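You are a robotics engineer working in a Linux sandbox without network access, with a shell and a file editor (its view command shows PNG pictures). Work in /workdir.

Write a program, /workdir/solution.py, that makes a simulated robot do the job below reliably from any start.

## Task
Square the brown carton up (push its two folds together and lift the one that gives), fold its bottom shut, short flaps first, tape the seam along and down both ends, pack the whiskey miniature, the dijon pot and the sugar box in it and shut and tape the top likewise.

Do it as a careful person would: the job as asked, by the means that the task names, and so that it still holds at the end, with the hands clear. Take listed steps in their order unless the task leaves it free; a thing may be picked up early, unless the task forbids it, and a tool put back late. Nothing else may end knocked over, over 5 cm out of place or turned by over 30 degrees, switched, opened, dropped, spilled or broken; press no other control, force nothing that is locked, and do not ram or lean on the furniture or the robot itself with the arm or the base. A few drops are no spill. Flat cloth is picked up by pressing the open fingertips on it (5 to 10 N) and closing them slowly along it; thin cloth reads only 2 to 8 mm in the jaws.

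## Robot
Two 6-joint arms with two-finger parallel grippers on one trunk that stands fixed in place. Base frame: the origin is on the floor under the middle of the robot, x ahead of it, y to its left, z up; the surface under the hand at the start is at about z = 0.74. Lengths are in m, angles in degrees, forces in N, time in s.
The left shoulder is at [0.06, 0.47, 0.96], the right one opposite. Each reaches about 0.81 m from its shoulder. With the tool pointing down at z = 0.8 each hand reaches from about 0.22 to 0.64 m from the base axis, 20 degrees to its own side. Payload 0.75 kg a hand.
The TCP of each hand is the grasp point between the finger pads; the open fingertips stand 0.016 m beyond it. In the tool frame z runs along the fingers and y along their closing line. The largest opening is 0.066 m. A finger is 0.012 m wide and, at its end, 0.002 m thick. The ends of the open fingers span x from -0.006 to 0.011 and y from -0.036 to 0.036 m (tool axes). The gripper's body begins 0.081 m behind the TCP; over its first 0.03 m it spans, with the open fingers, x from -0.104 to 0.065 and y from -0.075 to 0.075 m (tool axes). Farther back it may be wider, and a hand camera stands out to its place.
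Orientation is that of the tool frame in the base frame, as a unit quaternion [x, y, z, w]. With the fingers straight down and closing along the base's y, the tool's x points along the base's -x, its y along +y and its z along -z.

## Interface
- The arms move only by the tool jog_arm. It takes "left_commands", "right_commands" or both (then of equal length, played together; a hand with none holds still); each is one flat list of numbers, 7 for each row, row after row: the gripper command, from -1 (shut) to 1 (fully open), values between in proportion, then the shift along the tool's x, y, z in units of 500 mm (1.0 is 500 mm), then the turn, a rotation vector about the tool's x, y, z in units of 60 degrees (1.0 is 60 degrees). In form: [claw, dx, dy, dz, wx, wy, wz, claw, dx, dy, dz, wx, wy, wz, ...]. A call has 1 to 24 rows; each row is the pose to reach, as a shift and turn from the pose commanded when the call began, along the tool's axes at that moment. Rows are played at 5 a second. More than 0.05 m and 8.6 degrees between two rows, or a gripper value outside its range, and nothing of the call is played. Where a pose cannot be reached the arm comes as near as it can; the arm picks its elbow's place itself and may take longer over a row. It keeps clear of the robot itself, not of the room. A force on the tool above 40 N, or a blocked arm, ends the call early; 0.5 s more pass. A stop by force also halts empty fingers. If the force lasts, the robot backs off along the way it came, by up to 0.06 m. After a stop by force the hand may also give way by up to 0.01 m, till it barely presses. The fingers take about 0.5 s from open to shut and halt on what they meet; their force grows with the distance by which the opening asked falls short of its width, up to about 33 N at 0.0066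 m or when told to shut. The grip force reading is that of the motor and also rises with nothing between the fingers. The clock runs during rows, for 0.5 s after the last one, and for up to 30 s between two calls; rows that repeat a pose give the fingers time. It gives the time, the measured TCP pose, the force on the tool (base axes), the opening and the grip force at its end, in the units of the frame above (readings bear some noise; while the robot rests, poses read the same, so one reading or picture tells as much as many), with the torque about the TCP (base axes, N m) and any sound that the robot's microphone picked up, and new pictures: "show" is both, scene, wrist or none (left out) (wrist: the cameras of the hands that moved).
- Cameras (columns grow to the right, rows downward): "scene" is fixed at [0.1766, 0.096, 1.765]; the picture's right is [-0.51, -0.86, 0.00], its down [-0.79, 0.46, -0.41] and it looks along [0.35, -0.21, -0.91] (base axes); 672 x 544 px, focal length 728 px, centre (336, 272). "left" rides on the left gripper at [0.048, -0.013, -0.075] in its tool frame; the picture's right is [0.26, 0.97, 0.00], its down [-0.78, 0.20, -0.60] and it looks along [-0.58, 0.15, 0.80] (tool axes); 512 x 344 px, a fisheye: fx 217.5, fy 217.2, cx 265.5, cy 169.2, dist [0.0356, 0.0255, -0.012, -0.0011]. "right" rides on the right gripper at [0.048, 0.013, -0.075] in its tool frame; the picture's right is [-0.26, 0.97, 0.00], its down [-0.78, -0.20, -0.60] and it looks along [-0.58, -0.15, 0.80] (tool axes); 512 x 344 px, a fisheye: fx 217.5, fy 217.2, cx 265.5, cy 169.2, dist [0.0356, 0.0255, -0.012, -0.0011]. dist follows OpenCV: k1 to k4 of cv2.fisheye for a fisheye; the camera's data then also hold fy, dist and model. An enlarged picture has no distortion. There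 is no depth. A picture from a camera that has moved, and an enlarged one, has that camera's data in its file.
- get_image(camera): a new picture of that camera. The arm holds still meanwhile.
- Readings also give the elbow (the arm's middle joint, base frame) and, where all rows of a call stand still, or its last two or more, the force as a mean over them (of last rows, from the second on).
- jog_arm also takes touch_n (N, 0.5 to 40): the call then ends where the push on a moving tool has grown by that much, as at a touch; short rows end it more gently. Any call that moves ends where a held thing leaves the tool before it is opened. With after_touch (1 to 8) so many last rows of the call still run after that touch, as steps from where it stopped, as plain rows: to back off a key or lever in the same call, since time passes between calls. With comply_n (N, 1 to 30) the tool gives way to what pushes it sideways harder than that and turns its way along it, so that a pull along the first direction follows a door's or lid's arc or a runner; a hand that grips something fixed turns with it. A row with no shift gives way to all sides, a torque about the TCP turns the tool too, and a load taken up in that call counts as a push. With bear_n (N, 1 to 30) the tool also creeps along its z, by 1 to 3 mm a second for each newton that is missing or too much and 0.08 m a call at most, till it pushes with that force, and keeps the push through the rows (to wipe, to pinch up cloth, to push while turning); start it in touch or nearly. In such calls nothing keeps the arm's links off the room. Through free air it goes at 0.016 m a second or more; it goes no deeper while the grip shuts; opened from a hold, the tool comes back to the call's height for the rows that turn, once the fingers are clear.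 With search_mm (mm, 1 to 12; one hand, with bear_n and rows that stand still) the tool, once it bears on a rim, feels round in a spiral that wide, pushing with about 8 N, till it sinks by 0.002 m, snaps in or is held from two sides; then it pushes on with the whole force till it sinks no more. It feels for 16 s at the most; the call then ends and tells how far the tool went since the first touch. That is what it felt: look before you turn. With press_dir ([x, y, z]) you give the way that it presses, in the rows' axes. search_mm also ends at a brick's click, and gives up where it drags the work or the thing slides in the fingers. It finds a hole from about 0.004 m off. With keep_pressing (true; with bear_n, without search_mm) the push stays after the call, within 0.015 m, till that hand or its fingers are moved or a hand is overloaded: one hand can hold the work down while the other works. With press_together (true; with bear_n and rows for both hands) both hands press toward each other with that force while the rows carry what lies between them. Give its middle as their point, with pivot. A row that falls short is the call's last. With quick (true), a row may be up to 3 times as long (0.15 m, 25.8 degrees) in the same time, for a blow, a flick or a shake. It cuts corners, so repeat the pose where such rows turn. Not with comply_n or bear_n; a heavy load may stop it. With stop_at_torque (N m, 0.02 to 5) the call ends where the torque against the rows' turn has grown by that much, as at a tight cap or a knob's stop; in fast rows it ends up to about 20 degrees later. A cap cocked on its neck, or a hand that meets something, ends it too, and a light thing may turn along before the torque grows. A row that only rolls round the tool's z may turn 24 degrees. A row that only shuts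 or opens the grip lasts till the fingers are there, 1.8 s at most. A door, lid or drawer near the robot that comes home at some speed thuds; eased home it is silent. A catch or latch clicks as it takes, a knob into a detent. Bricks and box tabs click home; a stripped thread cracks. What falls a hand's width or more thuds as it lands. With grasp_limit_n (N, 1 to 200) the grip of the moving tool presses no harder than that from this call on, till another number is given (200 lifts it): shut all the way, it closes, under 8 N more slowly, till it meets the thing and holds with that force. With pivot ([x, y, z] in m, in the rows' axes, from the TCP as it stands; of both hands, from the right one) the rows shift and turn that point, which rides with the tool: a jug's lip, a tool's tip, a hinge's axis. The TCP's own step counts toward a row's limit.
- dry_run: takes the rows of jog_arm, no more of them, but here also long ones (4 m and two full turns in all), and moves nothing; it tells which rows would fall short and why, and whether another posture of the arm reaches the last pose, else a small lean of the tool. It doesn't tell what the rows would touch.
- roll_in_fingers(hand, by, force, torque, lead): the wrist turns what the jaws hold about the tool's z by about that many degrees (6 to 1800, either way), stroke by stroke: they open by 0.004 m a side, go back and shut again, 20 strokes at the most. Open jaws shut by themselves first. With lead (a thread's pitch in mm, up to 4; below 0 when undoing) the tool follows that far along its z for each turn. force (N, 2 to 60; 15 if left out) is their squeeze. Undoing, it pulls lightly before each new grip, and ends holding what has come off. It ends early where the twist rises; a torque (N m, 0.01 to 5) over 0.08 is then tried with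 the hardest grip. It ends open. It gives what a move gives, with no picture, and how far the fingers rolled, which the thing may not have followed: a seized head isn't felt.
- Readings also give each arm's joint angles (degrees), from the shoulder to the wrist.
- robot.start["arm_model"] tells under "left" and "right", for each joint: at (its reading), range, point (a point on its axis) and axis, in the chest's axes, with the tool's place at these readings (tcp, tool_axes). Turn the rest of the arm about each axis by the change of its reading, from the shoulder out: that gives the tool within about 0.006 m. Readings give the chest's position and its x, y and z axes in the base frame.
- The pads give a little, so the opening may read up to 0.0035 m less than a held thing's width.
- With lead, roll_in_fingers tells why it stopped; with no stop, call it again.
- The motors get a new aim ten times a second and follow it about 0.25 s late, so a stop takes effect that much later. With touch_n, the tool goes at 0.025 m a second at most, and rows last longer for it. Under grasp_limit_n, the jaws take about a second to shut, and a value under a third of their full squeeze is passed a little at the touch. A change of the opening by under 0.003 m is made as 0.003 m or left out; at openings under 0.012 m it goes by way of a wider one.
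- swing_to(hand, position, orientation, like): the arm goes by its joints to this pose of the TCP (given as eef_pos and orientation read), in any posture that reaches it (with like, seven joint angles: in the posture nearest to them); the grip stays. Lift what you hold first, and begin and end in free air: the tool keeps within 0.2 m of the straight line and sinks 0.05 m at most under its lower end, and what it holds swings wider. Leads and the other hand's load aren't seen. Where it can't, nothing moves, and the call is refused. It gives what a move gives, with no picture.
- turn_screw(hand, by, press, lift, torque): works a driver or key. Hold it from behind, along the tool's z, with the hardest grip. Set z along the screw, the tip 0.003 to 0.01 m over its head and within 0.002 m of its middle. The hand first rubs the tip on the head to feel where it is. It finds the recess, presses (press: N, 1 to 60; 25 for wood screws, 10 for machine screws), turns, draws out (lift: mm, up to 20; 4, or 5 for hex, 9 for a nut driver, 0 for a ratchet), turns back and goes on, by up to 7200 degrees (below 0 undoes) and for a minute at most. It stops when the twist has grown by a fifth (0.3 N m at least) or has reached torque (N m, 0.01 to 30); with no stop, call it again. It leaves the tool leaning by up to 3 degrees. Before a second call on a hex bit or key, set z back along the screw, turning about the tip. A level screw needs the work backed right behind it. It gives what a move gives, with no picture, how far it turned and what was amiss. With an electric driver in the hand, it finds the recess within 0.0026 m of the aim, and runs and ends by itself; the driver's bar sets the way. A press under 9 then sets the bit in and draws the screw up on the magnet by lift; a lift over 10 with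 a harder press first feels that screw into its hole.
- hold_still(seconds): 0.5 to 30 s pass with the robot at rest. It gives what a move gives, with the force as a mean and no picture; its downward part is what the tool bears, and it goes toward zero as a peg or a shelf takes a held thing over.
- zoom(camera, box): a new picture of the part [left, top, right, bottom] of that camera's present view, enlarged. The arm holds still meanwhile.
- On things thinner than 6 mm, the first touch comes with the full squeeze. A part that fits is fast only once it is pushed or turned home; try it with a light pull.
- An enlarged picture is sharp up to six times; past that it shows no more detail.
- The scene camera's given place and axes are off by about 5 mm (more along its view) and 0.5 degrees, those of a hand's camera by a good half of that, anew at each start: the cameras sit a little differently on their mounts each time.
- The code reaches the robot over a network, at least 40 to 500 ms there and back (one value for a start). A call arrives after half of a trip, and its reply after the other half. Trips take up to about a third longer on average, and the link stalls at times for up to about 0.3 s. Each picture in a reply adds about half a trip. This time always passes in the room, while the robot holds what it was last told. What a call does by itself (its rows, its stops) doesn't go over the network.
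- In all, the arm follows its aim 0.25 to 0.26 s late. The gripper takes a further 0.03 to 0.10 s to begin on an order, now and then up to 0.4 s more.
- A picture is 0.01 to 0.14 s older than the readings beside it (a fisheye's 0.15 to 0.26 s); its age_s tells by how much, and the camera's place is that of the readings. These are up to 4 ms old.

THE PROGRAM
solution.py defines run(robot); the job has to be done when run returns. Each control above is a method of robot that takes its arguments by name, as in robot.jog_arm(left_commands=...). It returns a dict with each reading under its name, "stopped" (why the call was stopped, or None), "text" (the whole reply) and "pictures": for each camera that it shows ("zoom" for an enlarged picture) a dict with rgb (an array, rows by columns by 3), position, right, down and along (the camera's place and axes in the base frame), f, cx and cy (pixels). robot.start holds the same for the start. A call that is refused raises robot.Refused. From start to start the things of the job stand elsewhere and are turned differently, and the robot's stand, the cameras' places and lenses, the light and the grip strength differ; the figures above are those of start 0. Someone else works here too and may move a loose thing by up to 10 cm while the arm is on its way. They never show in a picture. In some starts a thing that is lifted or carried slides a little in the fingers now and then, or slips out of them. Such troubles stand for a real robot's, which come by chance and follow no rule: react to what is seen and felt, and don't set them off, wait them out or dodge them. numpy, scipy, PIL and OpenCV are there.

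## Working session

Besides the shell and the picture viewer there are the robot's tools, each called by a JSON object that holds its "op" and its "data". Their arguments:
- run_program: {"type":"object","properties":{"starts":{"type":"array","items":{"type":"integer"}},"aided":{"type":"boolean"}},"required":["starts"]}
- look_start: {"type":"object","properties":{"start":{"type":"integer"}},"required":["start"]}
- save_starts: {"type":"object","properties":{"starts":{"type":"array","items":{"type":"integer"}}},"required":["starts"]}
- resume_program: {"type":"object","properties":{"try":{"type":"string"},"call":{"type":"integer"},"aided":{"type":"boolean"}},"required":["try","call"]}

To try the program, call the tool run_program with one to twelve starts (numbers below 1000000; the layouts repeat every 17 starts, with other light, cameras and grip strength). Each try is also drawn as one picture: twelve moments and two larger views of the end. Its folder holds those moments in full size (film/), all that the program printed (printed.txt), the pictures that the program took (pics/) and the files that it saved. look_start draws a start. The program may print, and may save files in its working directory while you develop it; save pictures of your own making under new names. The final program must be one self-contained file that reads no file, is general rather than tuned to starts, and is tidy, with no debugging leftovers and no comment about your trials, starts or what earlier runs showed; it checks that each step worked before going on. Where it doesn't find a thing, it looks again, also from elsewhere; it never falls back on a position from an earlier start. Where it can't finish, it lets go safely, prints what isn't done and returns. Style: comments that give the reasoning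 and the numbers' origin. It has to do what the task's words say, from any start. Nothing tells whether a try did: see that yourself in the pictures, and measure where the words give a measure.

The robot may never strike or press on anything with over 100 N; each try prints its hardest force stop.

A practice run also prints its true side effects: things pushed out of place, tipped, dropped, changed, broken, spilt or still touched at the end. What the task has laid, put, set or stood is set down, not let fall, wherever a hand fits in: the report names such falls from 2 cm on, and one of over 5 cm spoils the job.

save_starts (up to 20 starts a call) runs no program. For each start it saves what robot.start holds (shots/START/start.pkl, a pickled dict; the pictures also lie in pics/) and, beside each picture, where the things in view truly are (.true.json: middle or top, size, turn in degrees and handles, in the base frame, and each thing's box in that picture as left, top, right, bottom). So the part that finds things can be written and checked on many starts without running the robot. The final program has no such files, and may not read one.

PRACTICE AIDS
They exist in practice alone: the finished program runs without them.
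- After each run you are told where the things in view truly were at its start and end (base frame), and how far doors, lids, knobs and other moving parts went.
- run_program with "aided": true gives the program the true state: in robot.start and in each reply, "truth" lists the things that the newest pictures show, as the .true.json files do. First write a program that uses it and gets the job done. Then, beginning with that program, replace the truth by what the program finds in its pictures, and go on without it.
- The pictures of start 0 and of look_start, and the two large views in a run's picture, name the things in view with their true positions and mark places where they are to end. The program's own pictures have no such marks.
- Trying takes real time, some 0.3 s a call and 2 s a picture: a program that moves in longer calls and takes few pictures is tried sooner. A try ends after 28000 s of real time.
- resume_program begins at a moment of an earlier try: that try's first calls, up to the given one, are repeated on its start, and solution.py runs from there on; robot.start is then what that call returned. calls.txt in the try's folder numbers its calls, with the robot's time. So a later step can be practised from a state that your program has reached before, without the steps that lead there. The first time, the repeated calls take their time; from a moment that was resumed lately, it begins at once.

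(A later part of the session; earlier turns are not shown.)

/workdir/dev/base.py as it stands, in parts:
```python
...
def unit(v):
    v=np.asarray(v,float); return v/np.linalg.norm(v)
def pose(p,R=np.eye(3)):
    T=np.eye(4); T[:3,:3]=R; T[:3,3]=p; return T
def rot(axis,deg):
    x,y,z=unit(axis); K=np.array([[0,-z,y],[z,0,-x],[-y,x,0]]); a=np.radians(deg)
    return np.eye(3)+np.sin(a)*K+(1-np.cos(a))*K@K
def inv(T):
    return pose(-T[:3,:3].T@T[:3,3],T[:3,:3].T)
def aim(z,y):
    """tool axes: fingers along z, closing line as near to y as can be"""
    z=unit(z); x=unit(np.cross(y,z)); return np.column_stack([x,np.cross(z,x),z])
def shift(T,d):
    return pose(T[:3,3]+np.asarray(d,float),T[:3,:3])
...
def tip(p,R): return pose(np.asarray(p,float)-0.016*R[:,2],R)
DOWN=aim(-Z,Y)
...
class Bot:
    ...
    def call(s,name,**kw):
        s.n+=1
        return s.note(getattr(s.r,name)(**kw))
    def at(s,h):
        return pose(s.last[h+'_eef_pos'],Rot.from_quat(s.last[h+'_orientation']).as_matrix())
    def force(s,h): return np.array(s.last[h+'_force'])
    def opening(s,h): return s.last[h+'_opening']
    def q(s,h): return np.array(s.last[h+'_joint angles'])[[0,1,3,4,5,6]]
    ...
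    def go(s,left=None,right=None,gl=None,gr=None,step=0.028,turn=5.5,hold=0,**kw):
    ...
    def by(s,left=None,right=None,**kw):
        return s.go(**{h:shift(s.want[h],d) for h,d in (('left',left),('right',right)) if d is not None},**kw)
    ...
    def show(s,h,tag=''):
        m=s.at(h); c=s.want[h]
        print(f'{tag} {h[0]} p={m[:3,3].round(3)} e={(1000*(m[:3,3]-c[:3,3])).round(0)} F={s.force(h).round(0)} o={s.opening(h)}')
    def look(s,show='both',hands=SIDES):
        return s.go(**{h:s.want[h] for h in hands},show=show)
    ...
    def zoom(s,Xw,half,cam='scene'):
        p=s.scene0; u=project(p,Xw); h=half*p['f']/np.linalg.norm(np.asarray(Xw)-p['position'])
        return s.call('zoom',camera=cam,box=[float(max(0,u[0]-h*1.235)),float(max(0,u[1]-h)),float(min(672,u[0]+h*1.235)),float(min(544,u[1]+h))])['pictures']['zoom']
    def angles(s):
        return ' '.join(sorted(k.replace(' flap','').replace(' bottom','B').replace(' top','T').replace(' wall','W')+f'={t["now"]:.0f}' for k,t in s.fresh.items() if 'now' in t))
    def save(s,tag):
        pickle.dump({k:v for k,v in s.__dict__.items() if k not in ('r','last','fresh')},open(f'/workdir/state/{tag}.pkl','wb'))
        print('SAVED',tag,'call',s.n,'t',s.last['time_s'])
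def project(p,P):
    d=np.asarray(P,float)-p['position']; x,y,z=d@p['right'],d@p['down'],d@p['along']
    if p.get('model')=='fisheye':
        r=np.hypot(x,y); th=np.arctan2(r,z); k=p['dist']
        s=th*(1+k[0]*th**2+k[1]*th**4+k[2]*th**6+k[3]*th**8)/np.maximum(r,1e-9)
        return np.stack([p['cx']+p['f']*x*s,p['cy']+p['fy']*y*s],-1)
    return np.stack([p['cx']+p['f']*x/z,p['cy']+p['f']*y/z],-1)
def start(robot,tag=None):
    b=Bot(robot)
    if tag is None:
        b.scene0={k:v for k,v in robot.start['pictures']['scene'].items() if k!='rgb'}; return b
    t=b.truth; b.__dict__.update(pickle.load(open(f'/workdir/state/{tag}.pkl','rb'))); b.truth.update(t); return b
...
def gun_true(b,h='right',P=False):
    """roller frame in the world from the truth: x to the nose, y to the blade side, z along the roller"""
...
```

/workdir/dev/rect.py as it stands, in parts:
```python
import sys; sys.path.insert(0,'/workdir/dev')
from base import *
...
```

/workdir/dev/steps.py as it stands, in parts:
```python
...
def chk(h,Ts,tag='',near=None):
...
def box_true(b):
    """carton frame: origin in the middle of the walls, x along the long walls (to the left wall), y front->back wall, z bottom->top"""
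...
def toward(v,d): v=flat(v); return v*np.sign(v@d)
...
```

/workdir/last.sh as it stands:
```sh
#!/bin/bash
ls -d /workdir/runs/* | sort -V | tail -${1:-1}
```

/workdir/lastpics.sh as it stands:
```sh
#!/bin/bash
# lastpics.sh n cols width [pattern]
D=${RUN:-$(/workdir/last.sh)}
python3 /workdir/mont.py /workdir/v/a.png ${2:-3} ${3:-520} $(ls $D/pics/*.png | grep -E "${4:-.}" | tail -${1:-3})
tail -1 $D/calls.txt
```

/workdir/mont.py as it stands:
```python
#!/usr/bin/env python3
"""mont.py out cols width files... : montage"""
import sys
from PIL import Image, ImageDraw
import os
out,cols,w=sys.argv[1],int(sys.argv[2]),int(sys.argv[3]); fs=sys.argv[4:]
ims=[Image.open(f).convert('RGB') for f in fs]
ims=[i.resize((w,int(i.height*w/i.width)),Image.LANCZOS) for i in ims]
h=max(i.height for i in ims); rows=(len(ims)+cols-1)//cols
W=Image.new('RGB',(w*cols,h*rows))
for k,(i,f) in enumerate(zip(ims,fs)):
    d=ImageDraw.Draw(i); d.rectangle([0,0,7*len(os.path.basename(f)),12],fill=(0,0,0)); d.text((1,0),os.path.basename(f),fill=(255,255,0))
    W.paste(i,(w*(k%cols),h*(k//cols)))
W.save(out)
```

{"op": "resume_program", "data": {"try": "034_start5", "call": 154, "aided": true}}

```text
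start 5: the program ran to its end; ended at 337 s after 20 calls; force stops 0; side effects: parcel back bottom is still touched; parcel front bottom is still touched; parcel gun is still touched; picture: runs/036_start5/film.png
truly, at the start (base frame, m): brown carton middle [0.472, -0.029, 0.754], turned -90.0 degrees; whiskey miniature middle [0.428, 0.197, 0.792], turned 85.0 degrees; brown carton inside top [0.428, -0.029, 0.825], turned -90.0 degrees; dijon pot middle [0.527, 0.25, 0.785], turned -83.0 degrees; sugar box middle [0.621, 0.118, 0.791], turned 100.0 degrees; brown carton back bottom flap middle [0.385, -0.169, 0.763], turned to 0.0 degrees (shut 90.0, open 0.0); brown carton front bottom flap middle [0.386, -0.029, 0.754], turned to 0.0 degrees (shut 90.0, open 0.0); brown carton left bottom flap middle [0.39, 0.001, 0.76], turned to 0.0 degrees (shut 90.0, open 0.0); brown carton back wall middle [0.472, -0.169, 0.763], turned to 178.0 degrees (shut 90.0, open 0.0); brown carton left wall middle [0.472, 0.001, 0.76], turned to 2.0 degrees (shut 90.0, open 0.0); grey packing board middle [0.497, -0.1, 0.746], turned -90.0 degrees; brown carton back top flap middle [0.558, -0.17, 0.763], turned to 0.0 degrees (shut 90.0, open 0.0); brown carton left top flap middle [0.555, 0.0, 0.76], turned to 0.0 degrees (shut 90.0, open 0.0); brown carton front top flap middle [0.559, -0.03, 0.754], turned to 0.0 degrees (shut 90.0, open 0.0)
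truly, at the end (base frame, m): brown carton middle [0.402, -0.132, 0.873], turned 1.0 degrees; whiskey miniature middle [0.456, 0.58, 0.78], turned 137.0 degrees; brown carton inside top [0.401, -0.06, 0.918], turned 1.0 degrees; sugar box middle [0.412, 0.48, 0.779], turned 133.0 degrees; brown carton left bottom flap middle [0.337, -0.063, 0.921], turned to 89.4 degrees (shut 90.0, open 0.0); brown carton left wall middle [0.301, -0.062, 0.873], turned to 87.9 degrees (shut 90.0, open 0.0); brown carton front bottom flap middle [0.401, -0.097, 0.93], turned to 81.1 degrees (shut 90.0, open 0.0); red tape gun middle [0.476, -0.469, 0.997], turned -118.0 degrees; brown carton back bottom flap middle [0.405, -0.024, 0.927], turned to 86.0 degrees (shut 90.0, open 0.0); brown carton back wall middle [0.404, 0.012, 0.873], turned to 92.1 degrees (shut 90.0, open 0.0); brown carton right bottom flap middle [0.469, -0.058, 0.92], turned to 89.5 degrees (shut 90.0, open 0.0); brown carton left top flap middle [0.301, -0.062, 0.791], turned to 0.0 degrees (shut 90.0, open 0.0); brown carton front top flap middle [0.402, -0.132, 0.787], turned to -0.4 degrees (shut 90.0, open 0.0); brown carton right wall middle [0.505, -0.058, 0.873], turned to 87.9 degrees (shut 90.0, open 0.0); grey packing board middle [0.497, -0.1, 0.746], turned -90.0 degrees
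truly, parts that move: brown carton back bottom flap turns from 90 (shut) to 0 (open) degrees: 0 at the start, 0 to 86 on the way, 86 at the end; brown carton front bottom flap turns from 90 (shut) to 0 (open) degrees: 0 at the start, 0 to 81.1 on the way, 81.1 at the end; brown carton left bottom flap turns from 90 (shut) to 0 (open) degrees: 0 at the start, 0 to 89.4 on the way, 89.4 at the end; brown carton back wall turns from 90 (shut) to 0 (open) degrees: 178 at the start, 91.8 to 178 on the way, 92.1 at the end; brown carton left wall turns from 90 (shut) to 0 (open) degrees: 2 at the start, 2 to 88.2 on the way, 87.9 at the end; brown carton back top flap turns from 90 (shut) to 0 (open) degrees: 0 at the start, 0 to 0 on the way, 0 at the end; brown carton left top flap turns from 90 (shut) to 0 (open) degrees: 0 at the start, 0 to 0 on the way, 0 at the end; brown carton front top flap turns from 90 (shut) to 0 (open) degrees: 0 at the start, -0.7 to 1.1 on the way, -0.4 at the end
 l p=[ 0.33  -0.06   0.965] e=[ 2. -3.  6.] F=[-0. -5.  9.] o=0.0656
0.02 backB=63 backW=92 frontB=59 frontT=1 leftB=89 leftT=0 leftW=88 rightB=89 rightW=88
 l p=[ 0.331 -0.061  0.955] e=[ 3. -3. 11.] F=[-0. -8. 11.] o=0.0656
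0.005 backB=76 backW=92 frontB=69 frontT=-1 leftB=89 leftT=0 leftW=88 rightB=89 rightW=88
 l p=[ 0.331 -0.061  0.953] e=[ 3. -4. 14.] F=[-0. -6. 12.] o=0.0652
0 backB=79 backW=92 frontB=72 frontT=-1 leftB=89 leftT=0 leftW=88 rightB=89 rightW=88
 l p=[ 0.331 -0.061  0.951] e=[ 3. -4. 17.] F=[-0. -5. 14.] o=0.065
-0.005 backB=82 backW=92 frontB=75 frontT=-0 leftB=89 leftT=0 leftW=88 rightB=89 rightW=88
   roller [ 0.637 -0.466  0.781] nose [ 1.  0. -0.] in tool [-0.198 -0.034 -0.001]
 right ok -26..8 8..46 56..121 1..71 51..118 4..70
   roller [ 0.639 -0.463  0.777] nose [ 0.77  0.01 -0.63] in tool [-0.197 -0.03  -0.011]
   roller [ 0.424 -0.466  0.785] nose [ 0.79 -0.   -0.62] in tool [-0.196 -0.032 -0.016]
   roller [ 0.417 -0.472  0.778] nose [-0.01 -0.8  -0.6 ] in tool [-0.197 -0.031 -0.011]
   roller [ 0.419 -0.471  0.763] nose [-0.03 -0.03 -1.  ] in tool [-0.195 -0.029 -0.006]
   roller [ 0.422 -0.476  0.856] nose [-0.02 -0.05 -1.  ] in tool [-0.196 -0.029 -0.009]
 r p=[ 0.457 -0.464  1.05 ] e=[  3.  -2. -13.] F=[ -1.   1. -10.] o=0.0216
SAVED armed call 174 t 337.0
```

```bash
cd /workdir; ./lastpics.sh 2 2 640
```

```text
174 337.0 s jog_arm
```

View /workdir/v/a.png

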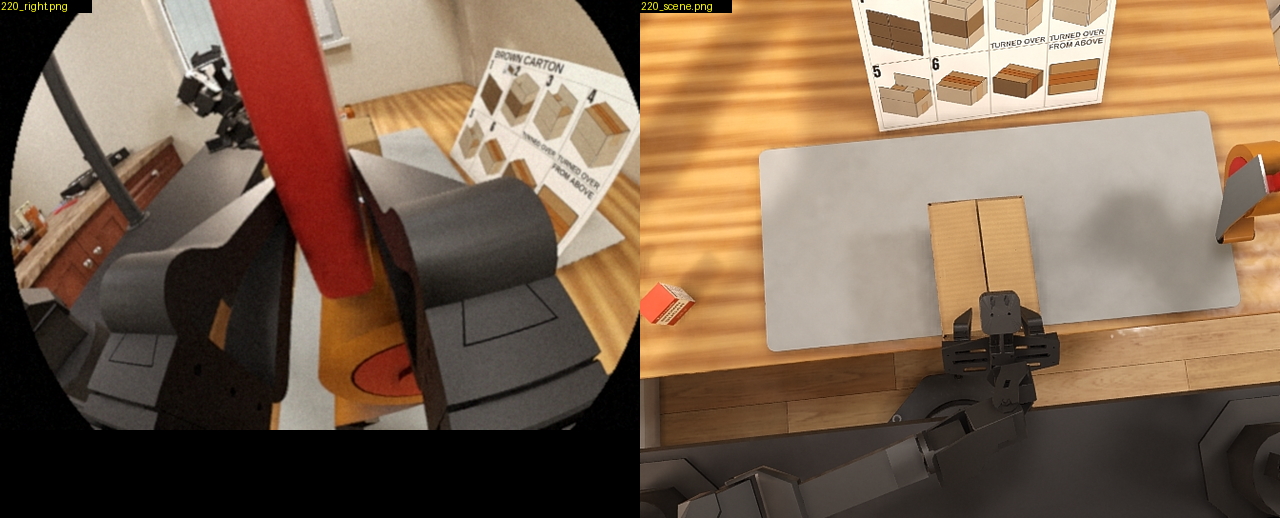

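```bash
cd /workdir
cat > solution.py <<'E'
import sys; sys.path.insert(0,'/workdir/dev')
from steps import *
def run(robot):
    b=start(robot,'armed')
    b.by(left=[0,0,-0.012],step=0.004); b.look('wrist'); print(b.angles()); b.show('left')
    B=box_true(b); c=B[:3,3]; ex=toward(B[:3,0],X); ey=np.cross(Z,ex)
    G=gun_true(b); Tg=inv(G)@b.want['right']
    R0=np.column_stack([-Z,ex,-ey])
    P=lambda u,w,psi: pose(c+ex*u+Z*(0.053+w),rot(ey,-psi)@R0)@Tg
    def rep(tag):
        g=gun_true(b); 
        if g is None: print(tag,'no gun'); return
        d=g[:3,3]-c; print(tag,np.round([d@ex,d@ey,d[2]-0.053],3),g[:3,0].round(2),b.force('right').round(0),[k for k in b.fresh if 'tape' in k],box_true(b)[:3,3].round(3) if box_true(b) is not None else '')
    e=0.1035
    chk('right',[b.want['right'],P(e+0.04,0.05,8),P(e+0.04,-0.04,8),P(e,0.01,8),P(0,0.01,20)],near=b.q('right'))
    b.go(right=shift(P(e+0.04,0.05,8),[0,-0.15,0])); b.go(right=P(e+0.04,0.03,8)); b.go(right=P(e+0.035,-0.04,8),show='wrist'); rep('out')
    b.go(right=P(e+0.011,-0.04,8),step=0.004,show='wrist'); rep('near')
    b.go(right=P(e-0.004,-0.04,8),step=0.004,show='both'); rep('press')
    b.go(right=P(e-0.004,-0.005,8),step=0.004,show='both'); rep('up')
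    b.go(right=[P(e-0.008,0.002,10),P(e-0.02,0.003,15),P(e-0.04,0.003,20)],step=0.004,show='both'); rep('edge')
    b.go(right=P(e-0.07,0.003,15),step=0.004,show='both'); rep('top'); print(b.angles())
    b.zoom(c+[0.08,0,0.05],0.1)
    print(b.last['text'][-400:])
    b.save('taping')
E
```

```text
(no output)
```

{"op": "resume_program", "data": {"try": "036_start5", "call": 174, "aided": true}}

```text
start 5: the program ran to its end; ended at 359 s after 11 calls; force stops 0; side effects: parcel back bottom is still touched; parcel gun is still touched; picture: runs/037_start5/film.png
truly, at the start (base frame, m): brown carton middle [0.472, -0.029, 0.754], turned -90.0 degrees; whiskey miniature middle [0.428, 0.197, 0.792], turned 85.0 degrees; brown carton inside top [0.428, -0.029, 0.825], turned -90.0 degrees; dijon pot middle [0.527, 0.25, 0.785], turned -83.0 degrees; sugar box middle [0.621, 0.118, 0.791], turned 100.0 degrees; brown carton back bottom flap middle [0.385, -0.169, 0.763], turned to 0.0 degrees (shut 90.0, open 0.0); brown carton front bottom flap middle [0.386, -0.029, 0.754], turned to 0.0 degrees (shut 90.0, open 0.0); brown carton left bottom flap middle [0.39, 0.001, 0.76], turned to 0.0 degrees (shut 90.0, open 0.0); brown carton back wall middle [0.472, -0.169, 0.763], turned to 178.0 degrees (shut 90.0, open 0.0); brown carton left wall middle [0.472, 0.001, 0.76], turned to 2.0 degrees (shut 90.0, open 0.0); grey packing board middle [0.497, -0.1, 0.746], turned -90.0 degrees; brown carton back top flap middle [0.558, -0.17, 0.763], turned to 0.0 degrees (shut 90.0, open 0.0); brown carton left top flap middle [0.555, 0.0, 0.76], turned to 0.0 degrees (shut 90.0, open 0.0); brown carton front top flap middle [0.559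, -0.03, 0.754], turned to 0.0 degrees (shut 90.0, open 0.0)
truly, at the end (base frame, m): brown carton middle [0.402, -0.133, 0.873], turned 1.0 degrees; whiskey miniature middle [0.456, 0.58, 0.78], turned 137.0 degrees; brown carton inside top [0.4, -0.061, 0.918], turned 1.0 degrees; sugar box middle [0.412, 0.48, 0.779], turned 133.0 degrees; brown carton left bottom flap middle [0.337, -0.064, 0.92], turned to 90.0 degrees (shut 90.0, open 0.0); brown carton left wall middle [0.301, -0.063, 0.873], turned to 87.6 degrees (shut 90.0, open 0.0); brown carton front bottom flap middle [0.401, -0.097, 0.925], turned to 88.2 degrees (shut 90.0, open 0.0); red tape gun middle [0.46, -0.06, 1.089], turned 3.0 degrees; brown carton back bottom flap middle [0.405, -0.025, 0.924], turned to 90.3 degrees (shut 90.0, open 0.0); brown carton back wall middle [0.404, 0.011, 0.873], turned to 92.4 degrees (shut 90.0, open 0.0); brown carton right bottom flap middle [0.469, -0.058, 0.92], turned to 90.0 degrees (shut 90.0, open 0.0); brown carton left top flap middle [0.301, -0.063, 0.791], turned to 0.0 degrees (shut 90.0, open 0.0); brown carton right wall middle [0.505, -0.059, 0.873], turned to 87.6 degrees (shut 90.0, open 0.0); grey packing board middle [0.497, -0.1, 0.746], turned -90.0 degrees
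truly, parts that move: brown carton back bottom flap turns from 90 (shut) to 0 (open) degrees: 0 at the start, 0 to 90.3 on the way, 90.3 at the end; brown carton front bottom flap turns from 90 (shut) to 0 (open) degrees: 0 at the start, 0 to 88.2 on the way, 88.2 at the end; brown carton left bottom flap turns from 90 (shut) to 0 (open) degrees: 0 at the start, 0 to 90 on the way, 90 at the end; brown carton back wall turns from 90 (shut) to 0 (open) degrees: 178 at the start, 91.8 to 178 on the way, 92.4 at the end; brown carton left wall turns from 90 (shut) to 0 (open) degrees: 2 at the start, 2 to 88.2 on the way, 87.6 at the end; brown carton back top flap turns from 90 (shut) to 0 (open) degrees: 0 at the start, 0 to 0 on the way, 0 at the end; brown carton left top flap turns from 90 (shut) to 0 (open) degrees: 0 at the start, 0 to 0 on the way, 0 at the end; brown carton front top flap turns from 90 (shut) to 0 (open) degrees: 0 at the start, -0.7 to 1.1 on the way, -0.5 at the end
backB=90 backW=92 frontB=86 leftB=90 leftT=0 leftW=88 rightB=90 rightW=88
 l p=[ 0.332 -0.062  0.944] e=[ 4. -5. 22.] F=[  1. -12.  20.] o=0.0648
 right ok -26..35 7..41 46..106 77..107 61..113 41..85
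out [ 0.134 -0.003 -0.056] [ 0.12 -0.01 -0.99] [ 5.  3. -1.] ['red tape gun'] [ 0.403 -0.062  0.873]
near [ 0.117 -0.005 -0.055] [ 0.14 -0.02 -0.99] [19.  8. -6.] ['red tape gun'] [ 0.404 -0.061  0.873]
press [ 0.117 -0.005 -0.055] [ 0.19 -0.   -0.98] [20.  6. -7.] ['red tape gun'] [ 0.404 -0.061  0.873]
  >> ['heard: rip, rip']
up [ 0.115 -0.007 -0.023] [ 0.18 -0.01 -0.98] [  4.  -1. -11.] ['red tape gun'] [ 0.403 -0.061  0.873]
  >> ['heard: rip, rip']
edge [ 0.109 -0.005  0.005] [ 0.51  0.01 -0.86] [17.  6. -3.] ['red tape gun'] [ 0.403 -0.061  0.873]
  >> ['heard: rip']
top [0.079 0.004 0.013] [ 0.47  0.03 -0.88] [10.  5.  1.] ['red tape gun'] [ 0.403 -0.061  0.873]
backB=90 backW=92 frontB=88 leftB=90 leftT=0 leftW=88 rightB=90
1]
right_force: [9.5, 4.7, 0.9]
right_torque: [-0.12, -0.32, -0.12]
right_opening: 0.0244
right_gripper_force: 33.1
right_joint angles: [30.8, 15.9, 0.0, 96.2, 104.3, 63.9, 47.9]
right_elbow: [0.1801, -0.399, 1.232]
right joints allow a turn about the tool's z of: [120.0, -220.0]
chest position: [-0.0002, -0.0, 0.96]
chest axes: [[1.0, 0.0, 0.0002], [0.0, 1.0, 0.0], [-0.0002, 0.0, 1.0]]
heard: rip
SAVED taping call 185 t 358.4
```

```bash
cd /workdir; ./lastpics.sh 3 3 520 'scene|zoom'
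```

```text
185 358.7 s zoom
```

View /workdir/v/a.png

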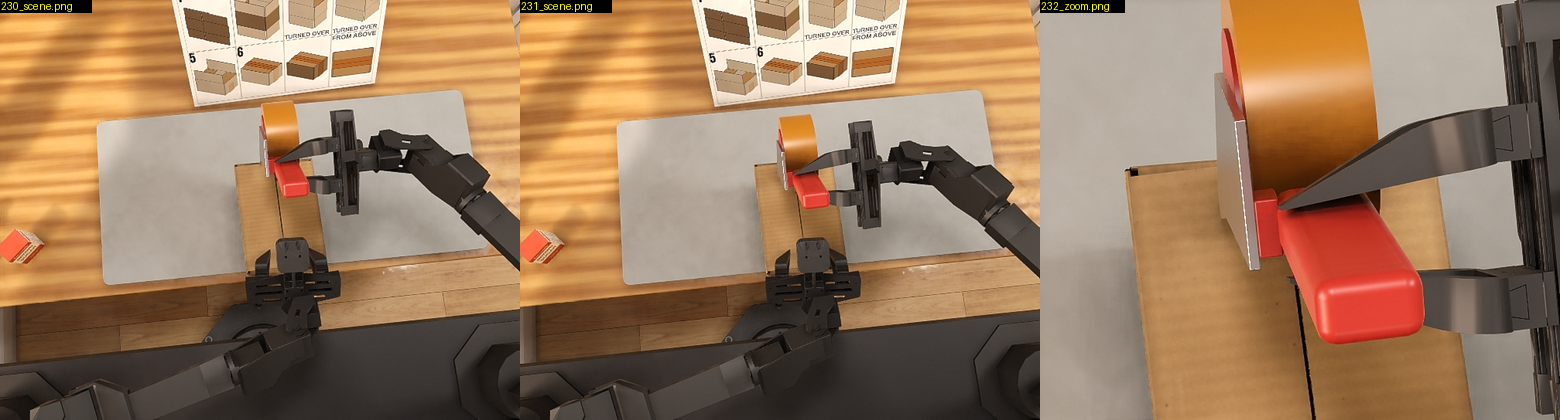

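```bash
cd /workdir
cat >> dev/steps.py <<'E'
class Tape:
    def __init__(s,b,Tg=None):
        s.b=b; B=box_true(b); s.c=B[:3,3]; s.ex=toward(B[:3,0],X); s.ey=np.cross(Z,s.ex)
        s.Tg=inv(pose([-0.196,-0.029,-0.009],DOWN)) if Tg is None else Tg
        s.R0=np.column_stack([-Z,s.ex,-s.ey])
    def P(s,u,w,psi,v=0): return pose(s.c+s.ex*u+s.ey*v+Z*(0.053+w),rot(s.ey,-psi)@s.R0)@s.Tg
    def rep(s,tag):
        b=s.b; g=gun_true(b); B=box_true(b); hd=b.last['text'].count('rip')
        if g is None: print(tag,'no gun'); return
        c=s.c if B is None else B[:3,3]
        d=g[:3,3]-c; a=b.at('right'); a=a@inv(s.Tg)
        print(tag,np.round([d@s.ex,d@s.ey,d[2]-0.053],3),'psi',round(np.degrees(np.arctan2(g[:3,0]@s.ex,-g[2,0]))),round(np.degrees(np.arctan2(a[:3,0]@s.ex,-a[2,0]))),'F',b.force('right').round(0),'o',b.opening('right'),'box',(1000*(c-s.c)).round(0))
E
cat > solution.py <<'E'
import sys; sys.path.insert(0,'/workdir/dev')
from steps import *
def run(robot):
    b=start(robot,'taping')
    b.look('wrist'); t=Tape(b); P=t.P; e=0.1035; c,ex,ey=t.c,t.ex,t.ey
    t.rep('start')
    b.go(right=P(0.0,0.003,10),step=0.005,show='wrist'); t.rep('top')
    b.by(left=[0,0,0.04],step=0.008); b.by(left=[0,0.12,0.03],gl=-1,show='wrist'); print(b.angles()); t.rep('free')
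    b.go(right=P(-0.03,0.003,10),step=0.005,show='wrist'); t.rep('top')
    H=lambda dz: tip(c+ex*0.03+ey*0.052+Z*(0.053+dz),aim(-Z*np.cos(.95)-ey*np.sin(.95),-ex)*[1,1,1])
    H0=H
    if H(0)[2,0]<0: H=lambda dz: H0(dz)@pose([0,0,0],rot(Z,180))
    chk('left',[b.want['left'],H(0.03)],near=b.q('left'))
    b.go(left=H(0.03)); b.go(left=H(-0.012),step=0.005,show='both'); b.show('left'); t.rep('held')
    for u,w,psi in ((-0.07,0.003,15),(-0.10,0.003,20),(-0.125,0.003,30)):
        b.go(right=P(u,w,psi),step=0.005,show='wrist'); t.rep(u)
    b.look('both'); b.save('end')
E
```

```text
(no output)
```

{"op": "resume_program", "data": {"try": "037_start5", "call": 185, "aided": true}}

```text
start 5: the program ran to its end; ended at 385 s after 11 calls; force stops 0; side effects: parcel back bottom is still touched; parcel gun is still touched; picture: runs/038_start5/film.png
truly, at the start (base frame, m): brown carton middle [0.472, -0.029, 0.754], turned -90.0 degrees; whiskey miniature middle [0.428, 0.197, 0.792], turned 85.0 degrees; brown carton inside top [0.428, -0.029, 0.825], turned -90.0 degrees; dijon pot middle [0.527, 0.25, 0.785], turned -83.0 degrees; sugar box middle [0.621, 0.118, 0.791], turned 100.0 degrees; brown carton back bottom flap middle [0.385, -0.169, 0.763], turned to 0.0 degrees (shut 90.0, open 0.0); brown carton front bottom flap middle [0.386, -0.029, 0.754], turned to 0.0 degrees (shut 90.0, open 0.0); brown carton left bottom flap middle [0.39, 0.001, 0.76], turned to 0.0 degrees (shut 90.0, open 0.0); brown carton back wall middle [0.472, -0.169, 0.763], turned to 178.0 degrees (shut 90.0, open 0.0); brown carton left wall middle [0.472, 0.001, 0.76], turned to 2.0 degrees (shut 90.0, open 0.0); grey packing board middle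 [0.497, -0.1, 0.746], turned -90.0 degrees; brown carton back top flap middle [0.558, -0.17, 0.763], turned to 0.0 degrees (shut 90.0, open 0.0); brown carton left top flap middle [0.555, 0.0, 0.76], turned to 0.0 degrees (shut 90.0, open 0.0); brown carton front top flap middle [0.559, -0.03, 0.754], turned to 0.0 degrees (shut 90.0, open 0.0)
truly, at the end (base frame, m): brown carton middle [0.401, -0.134, 0.873], turned 1.0 degrees; brown carton inside top [0.4, -0.063, 0.918], turned 1.0 degrees; sugar box middle [0.412, 0.48, 0.779], turned 133.0 degrees; brown carton back bottom flap middle [0.405, -0.026, 0.924], turned to 90.2 degrees (shut 90.0, open 0.0); brown carton back wall middle [0.404, 0.009, 0.873], turned to 92.5 degrees (shut 90.0, open 0.0); brown carton right bottom flap middle [0.469, -0.06, 0.92], turned to 89.9 degrees (shut 90.0, open 0.0); red tape gun middle [0.265, -0.061, 1.079], turned 0.0 degrees; brown carton front bottom flap middle [0.4, -0.099, 0.925], turned to 88.6 degrees (shut 90.0, open 0.0); brown carton right wall middle [0.504, -0.06, 0.873], turned to 87.5 degrees (shut 90.0, open 0.0); brown carton left bottom flap middle [0.336, -0.065, 0.92], turned to 89.9 degrees (shut 90.0, open 0.0); brown carton left wall middle [0.301, -0.064, 0.873], turned to 87.5 degrees (shut 90.0, open 0.0); brown carton left top flap middle [0.301, -0.064, 0.791], turned to 0.0 degrees (shut 90.0, open 0.0); grey packing board middle [0.497, -0.1, 0.746], turned -90.0 degrees; carton leaflet middle [0.804, -0.112, 0.873], turned -88.0 degrees
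truly, parts that move: brown carton back bottom flap turns from 90 (shut) to 0 (open) degrees: 0 at the start, 0 to 90.3 on the way, 90.2 at the end; brown carton front bottom flap turns from 90 (shut) to 0 (open) degrees: 0 at the start, 0 to 88.6 on the way, 88.6 at the end; brown carton left bottom flap turns from 90 (shut) to 0 (open) degrees: 0 at the start, 0 to 90 on the way, 89.9 at the end; brown carton back wall turns from 90 (shut) to 0 (open) degrees: 178 at the start, 92.1 to 178 on the way, 92.5 at the end; brown carton left wall turns from 90 (shut) to 0 (open) degrees: 2 at the start, 2 to 87.9 on the way, 87.5 at the end; brown carton back top flap turns from 90 (shut) to 0 (open) degrees: 0 at the start, 0 to 0.9 on the way, 0.4 at the end; brown carton left top flap turns from 90 (shut) to 0 (open) degrees: 0 at the start, 0 to 0 on the way, 0 at the end; brown carton front top flap turns from 90 (shut) to 0 (open) degrees: 0 at the start, -0.4 to 0.7 on the way, 0.3 at the end
start [0.077 0.003 0.013] psi 27 16 F [ 4.  2. -1.] o 0.0244 box [0. 0. 0.]
  >> ['heard: rip']
top [0.047 0.004 0.012] psi 23 12 F [10.  6.  5.] o 0.0242 box [0. 0. 0.]
backB=90 backT=1 backW=92 frontB=88 leftB=90 leftT=0 leftW=88 rightB=90 rightW=88
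free [0.045 0.004 0.012] psi 23 12 F [8. 5. 5.] o 0.0242 box [0. 0. 0.]
  >> ['heard: rip']
top [0.019 0.004 0.012] psi 23 12 F [10.  6.  6.] o 0.0242 box [ 0. -1.  0.]
 left ok 39..70 17..29 76..89 -39..61 45..65 83..96
 l p=[0.435 0.001 0.942] e=[ 3. -4. 19.] F=[ 4. -1.  9.] o=0.0
held [0.019 0.004 0.012] psi 24 12 F [7. 4. 4.] o 0.0242 box [ 0. -1.  0.]
  >> ['heard: rip, rip']
-0.07 [-0.023  0.002  0.012] psi 27 16 F [8. 6. 5.] o 0.0242 box [-1. -1.  0.]
  >> ['heard: rip, rip']
-0.1 [-0.052  0.001  0.012] psi 33 21 F [9. 6. 2.] o 0.0242 box [-1. -1.  0.]
  >> ['heard: rip']
-0.125 [-0.084  0.001  0.011] psi 41 30 F [ 8.  7. -0.] o 0.024 box [-1. -1.  0.]
SAVED end call 196 t 384.3
```

```bash
cd /workdir; ./lastpics.sh 3 3 520
```

```text
196 384.3 s jog_arm
```

View /workdir/v/a.png

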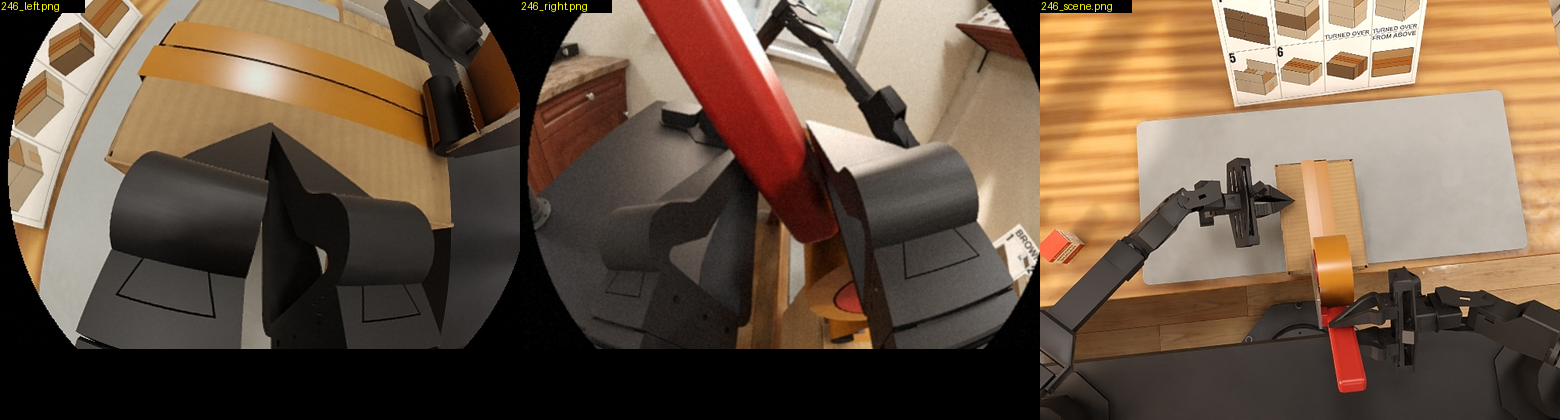

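```bash
cd /workdir
cat > solution.py <<'E'
import sys; sys.path.insert(0,'/workdir/dev')
from steps import *
def run(robot):
    b=start(robot,'end')
    b.look('wrist'); t=Tape(b); P=t.P; e=0.1035; c,ex,ey=t.c,t.ex,t.ey
    b.call('zoom',camera='left',box=[350,20,512,200])
    for u,w,psi in ((-0.14,0.003,38),(-0.15,0.0,45),(-0.15,-0.012,45),(-0.14,-0.022,45),(-0.125,-0.035,45),(-0.115,-0.05,45),(-0.11,-0.065,45)):
        b.go(right=P(u,w,psi),step=0.004,show='wrist'); t.rep((u,w))
    b.look('both'); b.save('down')
    for psi in (38,30,22,14):
        b.go(right=P(-0.11,-0.065,psi),step=0.004,show='wrist'); t.rep(psi)
    b.go(right=P(-0.16,-0.065,14),step=0.004,show='both'); t.rep('away')
    b.go(right=P(-0.18,0.03,14),step=0.008,show='both'); t.rep('away')
E
```

```text
(no output)
```

{"op": "resume_program", "data": {"try": "038_start5", "call": 196, "aided": true}}

```text
start 5: the program ran to its end; ended at 415 s after 16 calls; force stops 0; side effects: parcel back bottom is still touched; parcel gun is still touched; picture: runs/039_start5/film.png
truly, at the start (base frame, m): brown carton middle [0.472, -0.029, 0.754], turned -90.0 degrees; whiskey miniature middle [0.428, 0.197, 0.792], turned 85.0 degrees; brown carton inside top [0.428, -0.029, 0.825], turned -90.0 degrees; dijon pot middle [0.527, 0.25, 0.785], turned -83.0 degrees; sugar box middle [0.621, 0.118, 0.791], turned 100.0 degrees; brown carton back bottom flap middle [0.385, -0.169, 0.763], turned to 0.0 degrees (shut 90.0, open 0.0); brown carton front bottom flap middle [0.386, -0.029, 0.754], turned to 0.0 degrees (shut 90.0, open 0.0); brown carton left bottom flap middle [0.39, 0.001, 0.76], turned to 0.0 degrees (shut 90.0, open 0.0); brown carton back wall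 middle [0.472, -0.169, 0.763], turned to 178.0 degrees (shut 90.0, open 0.0); brown carton left wall middle [0.472, 0.001, 0.76], turned to 2.0 degrees (shut 90.0, open 0.0); grey packing board middle [0.497, -0.1, 0.746], turned -90.0 degrees; brown carton back top flap middle [0.558, -0.17, 0.763], turned to 0.0 degrees (shut 90.0, open 0.0); brown carton left top flap middle [0.555, 0.0, 0.76], turned to 0.0 degrees (shut 90.0, open 0.0); brown carton front top flap middle [0.559, -0.03, 0.754], turned to 0.0 degrees (shut 90.0, open 0.0)
truly, at the end (base frame, m): brown carton middle [0.453, -0.139, 0.873], turned 8.0 degrees; brown carton inside top [0.443, -0.068, 0.918], turned 8.0 degrees; sugar box middle [0.412, 0.48, 0.779], turned 133.0 degrees; brown carton back bottom flap middle [0.443, -0.032, 0.924], turned to 90.2 degrees (shut 90.0, open 0.0); brown carton back wall middle [0.438, 0.004, 0.873], turned to 92.4 degrees (shut 90.0, open 0.0); red tape gun middle [0.24, -0.063, 1.086], turned -15.0 degrees; brown carton left bottom flap middle [0.38, -0.078, 0.92], turned to 89.9 degrees (shut 90.0, open 0.0); brown carton right bottom flap middle [0.511, -0.057, 0.92], turned to 89.9 degrees (shut 90.0, open 0.0); brown carton front bottom flap middle [0.448, -0.104, 0.925], turned to 88.5 degrees (shut 90.0, open 0.0); brown carton left wall middle [0.344, -0.082, 0.873], turned to 87.6 degrees (shut 90.0, open 0.0); brown carton right wall middle [0.546, -0.054, 0.873], turned to 87.6 degrees (shut 90.0, open 0.0); brown carton back top flap middle [0.438, 0.004, 0.787], turned to -1.1 degrees (shut 90.0, open 0.0); brown carton left top flap middle [0.344, -0.082, 0.791], turned to 0.0 degrees (shut 90.0, open 0.0); grey packing board middle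 [0.497, -0.1, 0.746], turned -90.0 degrees; carton leaflet middle [0.804, -0.112, 0.873], turned -88.0 degrees
truly, parts that move: brown carton back bottom flap turns from 90 (shut) to 0 (open) degrees: 0 at the start, 0 to 90.3 on the way, 90.2 at the end; brown carton front bottom flap turns from 90 (shut) to 0 (open) degrees: 0 at the start, 0 to 88.6 on the way, 88.5 at the end; brown carton left bottom flap turns from 90 (shut) to 0 (open) degrees: 0 at the start, 0 to 90 on the way, 89.9 at the end; brown carton back wall turns from 90 (shut) to 0 (open) degrees: 178 at the start, 92.4 to 178 on the way, 92.4 at the end; brown carton left wall turns from 90 (shut) to 0 (open) degrees: 2 at the start, 2 to 87.6 on the way, 87.6 at the end; brown carton back top flap turns from 90 (shut) to 0 (open) degrees: 0 at the start, -1.2 to 0 on the way, -1.1 at the end; brown carton left top flap turns from 90 (shut) to 0 (open) degrees: 0 at the start, 0 to 0 on the way, 0 at the end; brown carton front top flap turns from 90 (shut) to 0 (open) degrees: 0 at the start, 0 to 0 on the way, 0 at the end
  >> ['heard: rip']
(-0.14, 0.003) [-0.145 -0.001 -0.017] psi 34 36 F [ 5.  6. -4.] o 0.022 box [0. 0. 0.]
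(-0.15, 0.0) [-0.152 -0.003 -0.026] psi 41 43 F [ 4.  8. -3.] o 0.0218 box [0. 0. 0.]
(-0.15, -0.012) [-0.153 -0.001 -0.037] psi 41 43 F [2. 2. 2.] o 0.0218 box [0. 0. 0.]
(-0.14, -0.022) [-0.143 -0.001 -0.047] psi 41 43 F [-1.  1.  2.] o 0.0218 box [0. 0. 0.]
(-0.125, -0.035) [-0.13  -0.006 -0.062] psi 40 42 F [-5. -8. -1.] o 0.0218 box [0. 0. 0.]
(-0.115, -0.05) [-0.12  -0.004 -0.076] psi 41 42 F [-4. -3.  2.] o 0.0218 box [0. 0. 0.]
(-0.11, -0.065) [-0.125  0.004 -0.088] psi 40 42 F [-5.  3.  4.] o 0.0218 box [ 4. -4.  0.]
SAVED down call 206 t 399.9
38 [-0.134  0.007 -0.085] psi 34 36 F [-8. -2. -7.] o 0.0218 box [12. -4.  0.]
30 [-0.147  0.008 -0.082] psi 26 28 F [-13.  -8.   3.] o 0.0218 box [22. -4.  0.]
  >> ['heard: snap']
22 [-0.16   0.005 -0.077] psi 18 20 F [-13.  -6.   2.] o 0.0218 box [32. -4.  0.]
14 [-0.17   0.003 -0.071] psi 11 12 F [-14.  -6.   5.] o 0.0218 box [43. -5.  0.]
away [-0.207 -0.    -0.082] psi 11 12 F [ 8.  8. -9.] o 0.0218 box [43. -6.  0.]
away [-0.229 -0.     0.011] psi 11 12 F [  2.   1. -10.] o 0.0218 box [43. -6.  0.]
```

```bash
cd /workdir; D=$(./last.sh); python3 mont.py v/a.png 3 500 $(ls $D/pics/*zoom.png|tail -1) $(ls $D/pics/*scene.png | tail -2)
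```

```text
(no output)
```

View /workdir/v/a.png

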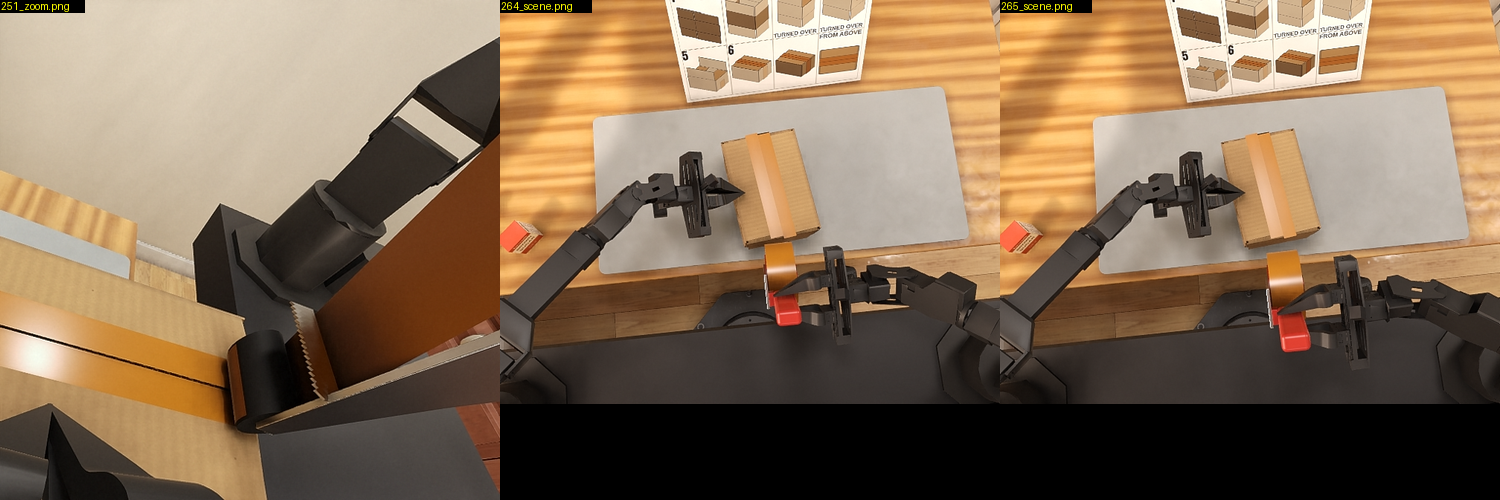

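```bash
cd /workdir; cat > solution.py <<'E'
import sys; sys.path.insert(0,'/workdir/dev')
from steps import *
def run(robot):
    b=Bot(robot)
    b.by(left=[0,0.05,0.06],right=[0.1,-0.3,0.1],gl=1)
    c=np.array([0.443,-0.068,0.89])
    def view(eye):
        z=unit(c-eye); R=aim(z,np.cross(Z,z)); 
        if R[2,0]<0: R=R@rot(Z,180)
        R=R@rot(Y,30); return pose(eye,R)
    b.go(left=view(np.array([0.25,0.05,0.96])),show='wrist'); p=b.last['pictures']['left']; u=project(p,[0.34,-0.08,0.89]); print(u)
    b.call('zoom',camera='left',box=[u[0]-100,max(0,u[1]-70),u[0]+100,u[1]+70])
    b.go(left=[view(np.array([0.4,0.15,1.0])),view(np.array([0.63,0.08,0.92]))],show='wrist'); p=b.last['pictures']['left']; u=project(p,[0.545,-0.055,0.89]); print(u)
    b.call('zoom',camera='left',box=[u[0]-100,max(0,u[1]-70),u[0]+100,u[1]+70])
E
```

```text
(no output)
```

{"op": "resume_program", "data": {"try": "039_start5", "call": 212, "aided": true}}

```text
start 5: the program ran to its end; ended at 425 s after 5 calls; force stops 0; side effects: parcel gun on the floor; picture: runs/040_start5/film.png
truly, at the start (base frame, m): brown carton middle [0.472, -0.029, 0.754], turned -90.0 degrees; whiskey miniature middle [0.428, 0.197, 0.792], turned 85.0 degrees; brown carton inside top [0.428, -0.029, 0.825], turned -90.0 degrees; dijon pot middle [0.527, 0.25, 0.785], turned -83.0 degrees; sugar box middle [0.621, 0.118, 0.791], turned 100.0 degrees; brown carton back bottom flap middle [0.385, -0.169, 0.763], turned to 0.0 degrees (shut 90.0, open 0.0); brown carton front bottom flap middle [0.386, -0.029, 0.754], turned to 0.0 degrees (shut 90.0, open 0.0); brown carton left bottom flap middle [0.39, 0.001, 0.76], turned to 0.0 degrees (shut 90.0, open 0.0);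 brown carton back wall middle [0.472, -0.169, 0.763], turned to 178.0 degrees (shut 90.0, open 0.0); brown carton left wall middle [0.472, 0.001, 0.76], turned to 2.0 degrees (shut 90.0, open 0.0); grey packing board middle [0.497, -0.1, 0.746], turned -90.0 degrees; brown carton back top flap middle [0.558, -0.17, 0.763], turned to 0.0 degrees (shut 90.0, open 0.0); brown carton left top flap middle [0.555, 0.0, 0.76], turned to 0.0 degrees (shut 90.0, open 0.0); brown carton front top flap middle [0.559, -0.03, 0.754], turned to 0.0 degrees (shut 90.0, open 0.0)
truly, at the end (base frame, m): brown carton middle [0.452, -0.138, 0.873], turned 8.0 degrees; brown carton inside top [0.442, -0.067, 0.918], turned 8.0 degrees; dijon pot middle [0.356, 0.6, 0.773], turned -34.0 degrees; sugar box middle [0.412, 0.48, 0.779], turned 133.0 degrees; brown carton back wall middle [0.438, 0.005, 0.873], turned to 92.4 degrees (shut 90.0, open 0.0); brown carton back bottom flap middle [0.443, -0.03, 0.924], turned to 90.2 degrees (shut 90.0, open 0.0); brown carton right bottom flap middle [0.511, -0.056, 0.92], turned to 89.9 degrees (shut 90.0, open 0.0); brown carton right wall middle [0.546, -0.052, 0.873], turned to 87.6 degrees (shut 90.0, open 0.0); brown carton back top flap middle [0.438, 0.005, 0.787], turned to 0.0 degrees (shut 90.0, open 0.0); brown carton front bottom flap middle [0.447, -0.103, 0.925], turned to 88.5 degrees (shut 90.0, open 0.0); brown carton right top flap middle [0.546, -0.052, 0.791], turned to -0.0 degrees (shut 90.0, open 0.0); brown carton left bottom flap middle [0.38, -0.077, 0.92], turned to 89.9 degrees (shut 90.0, open 0.0); brown carton left wall middle [0.344, -0.08, 0.873], turned to 87.6 degrees (shut 90.0, open 0.0); grey packing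 board middle [0.497, -0.1, 0.746], turned -90.0 degrees; brown carton front top flap middle [0.452, -0.137, 0.787], turned to 1.4 degrees (shut 90.0, open 0.0); brown carton left top flap middle [0.344, -0.08, 0.791], turned to 0.0 degrees (shut 90.0, open 0.0)
truly, parts that move: brown carton back bottom flap turns from 90 (shut) to 0 (open) degrees: 0 at the start, 0 to 90.2 on the way, 90.2 at the end; brown carton front bottom flap turns from 90 (shut) to 0 (open) degrees: 0 at the start, 0 to 88.6 on the way, 88.5 at the end; brown carton left bottom flap turns from 90 (shut) to 0 (open) degrees: 0 at the start, 0 to 89.9 on the way, 89.9 at the end; brown carton back wall turns from 90 (shut) to 0 (open) degrees: 178 at the start, 92.4 to 178 on the way, 92.4 at the end; brown carton left wall turns from 90 (shut) to 0 (open) degrees: 2 at the start, 2 to 87.6 on the way, 87.6 at the end; brown carton back top flap turns from 90 (shut) to 0 (open) degrees: 0 at the start, -1.1 to 0 on the way, 0 at the end; brown carton left top flap turns from 90 (shut) to 0 (open) degrees: 0 at the start, 0 to 0 on the way, 0 at the end; brown carton front top flap turns from 90 (shut) to 0 (open) degrees: 0 at the start, 0 to 1.4 on the way, 1.4 at the end
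  >> ['heard: thud, thud, thud']
  >> ['left hand out of reach, approached as far as the arm can: row 8 (row 8: joint 4 at its end (1 is at the shoulder); short by 0.011 m and 4.0 degrees)']
[322.981  133.9642]
  >> ['left hand out of reach, approached as far as the arm can: row 13 (row 13: joint 2 at its end (1 is at the shoulder); short by 0.028 m and 5.0 degrees)']
[169.8638 154.4771]
```

```bash
cd /workdir; ./lastpics.sh 2 2 600 zoom
```

```text
217 424.5 s zoom
```

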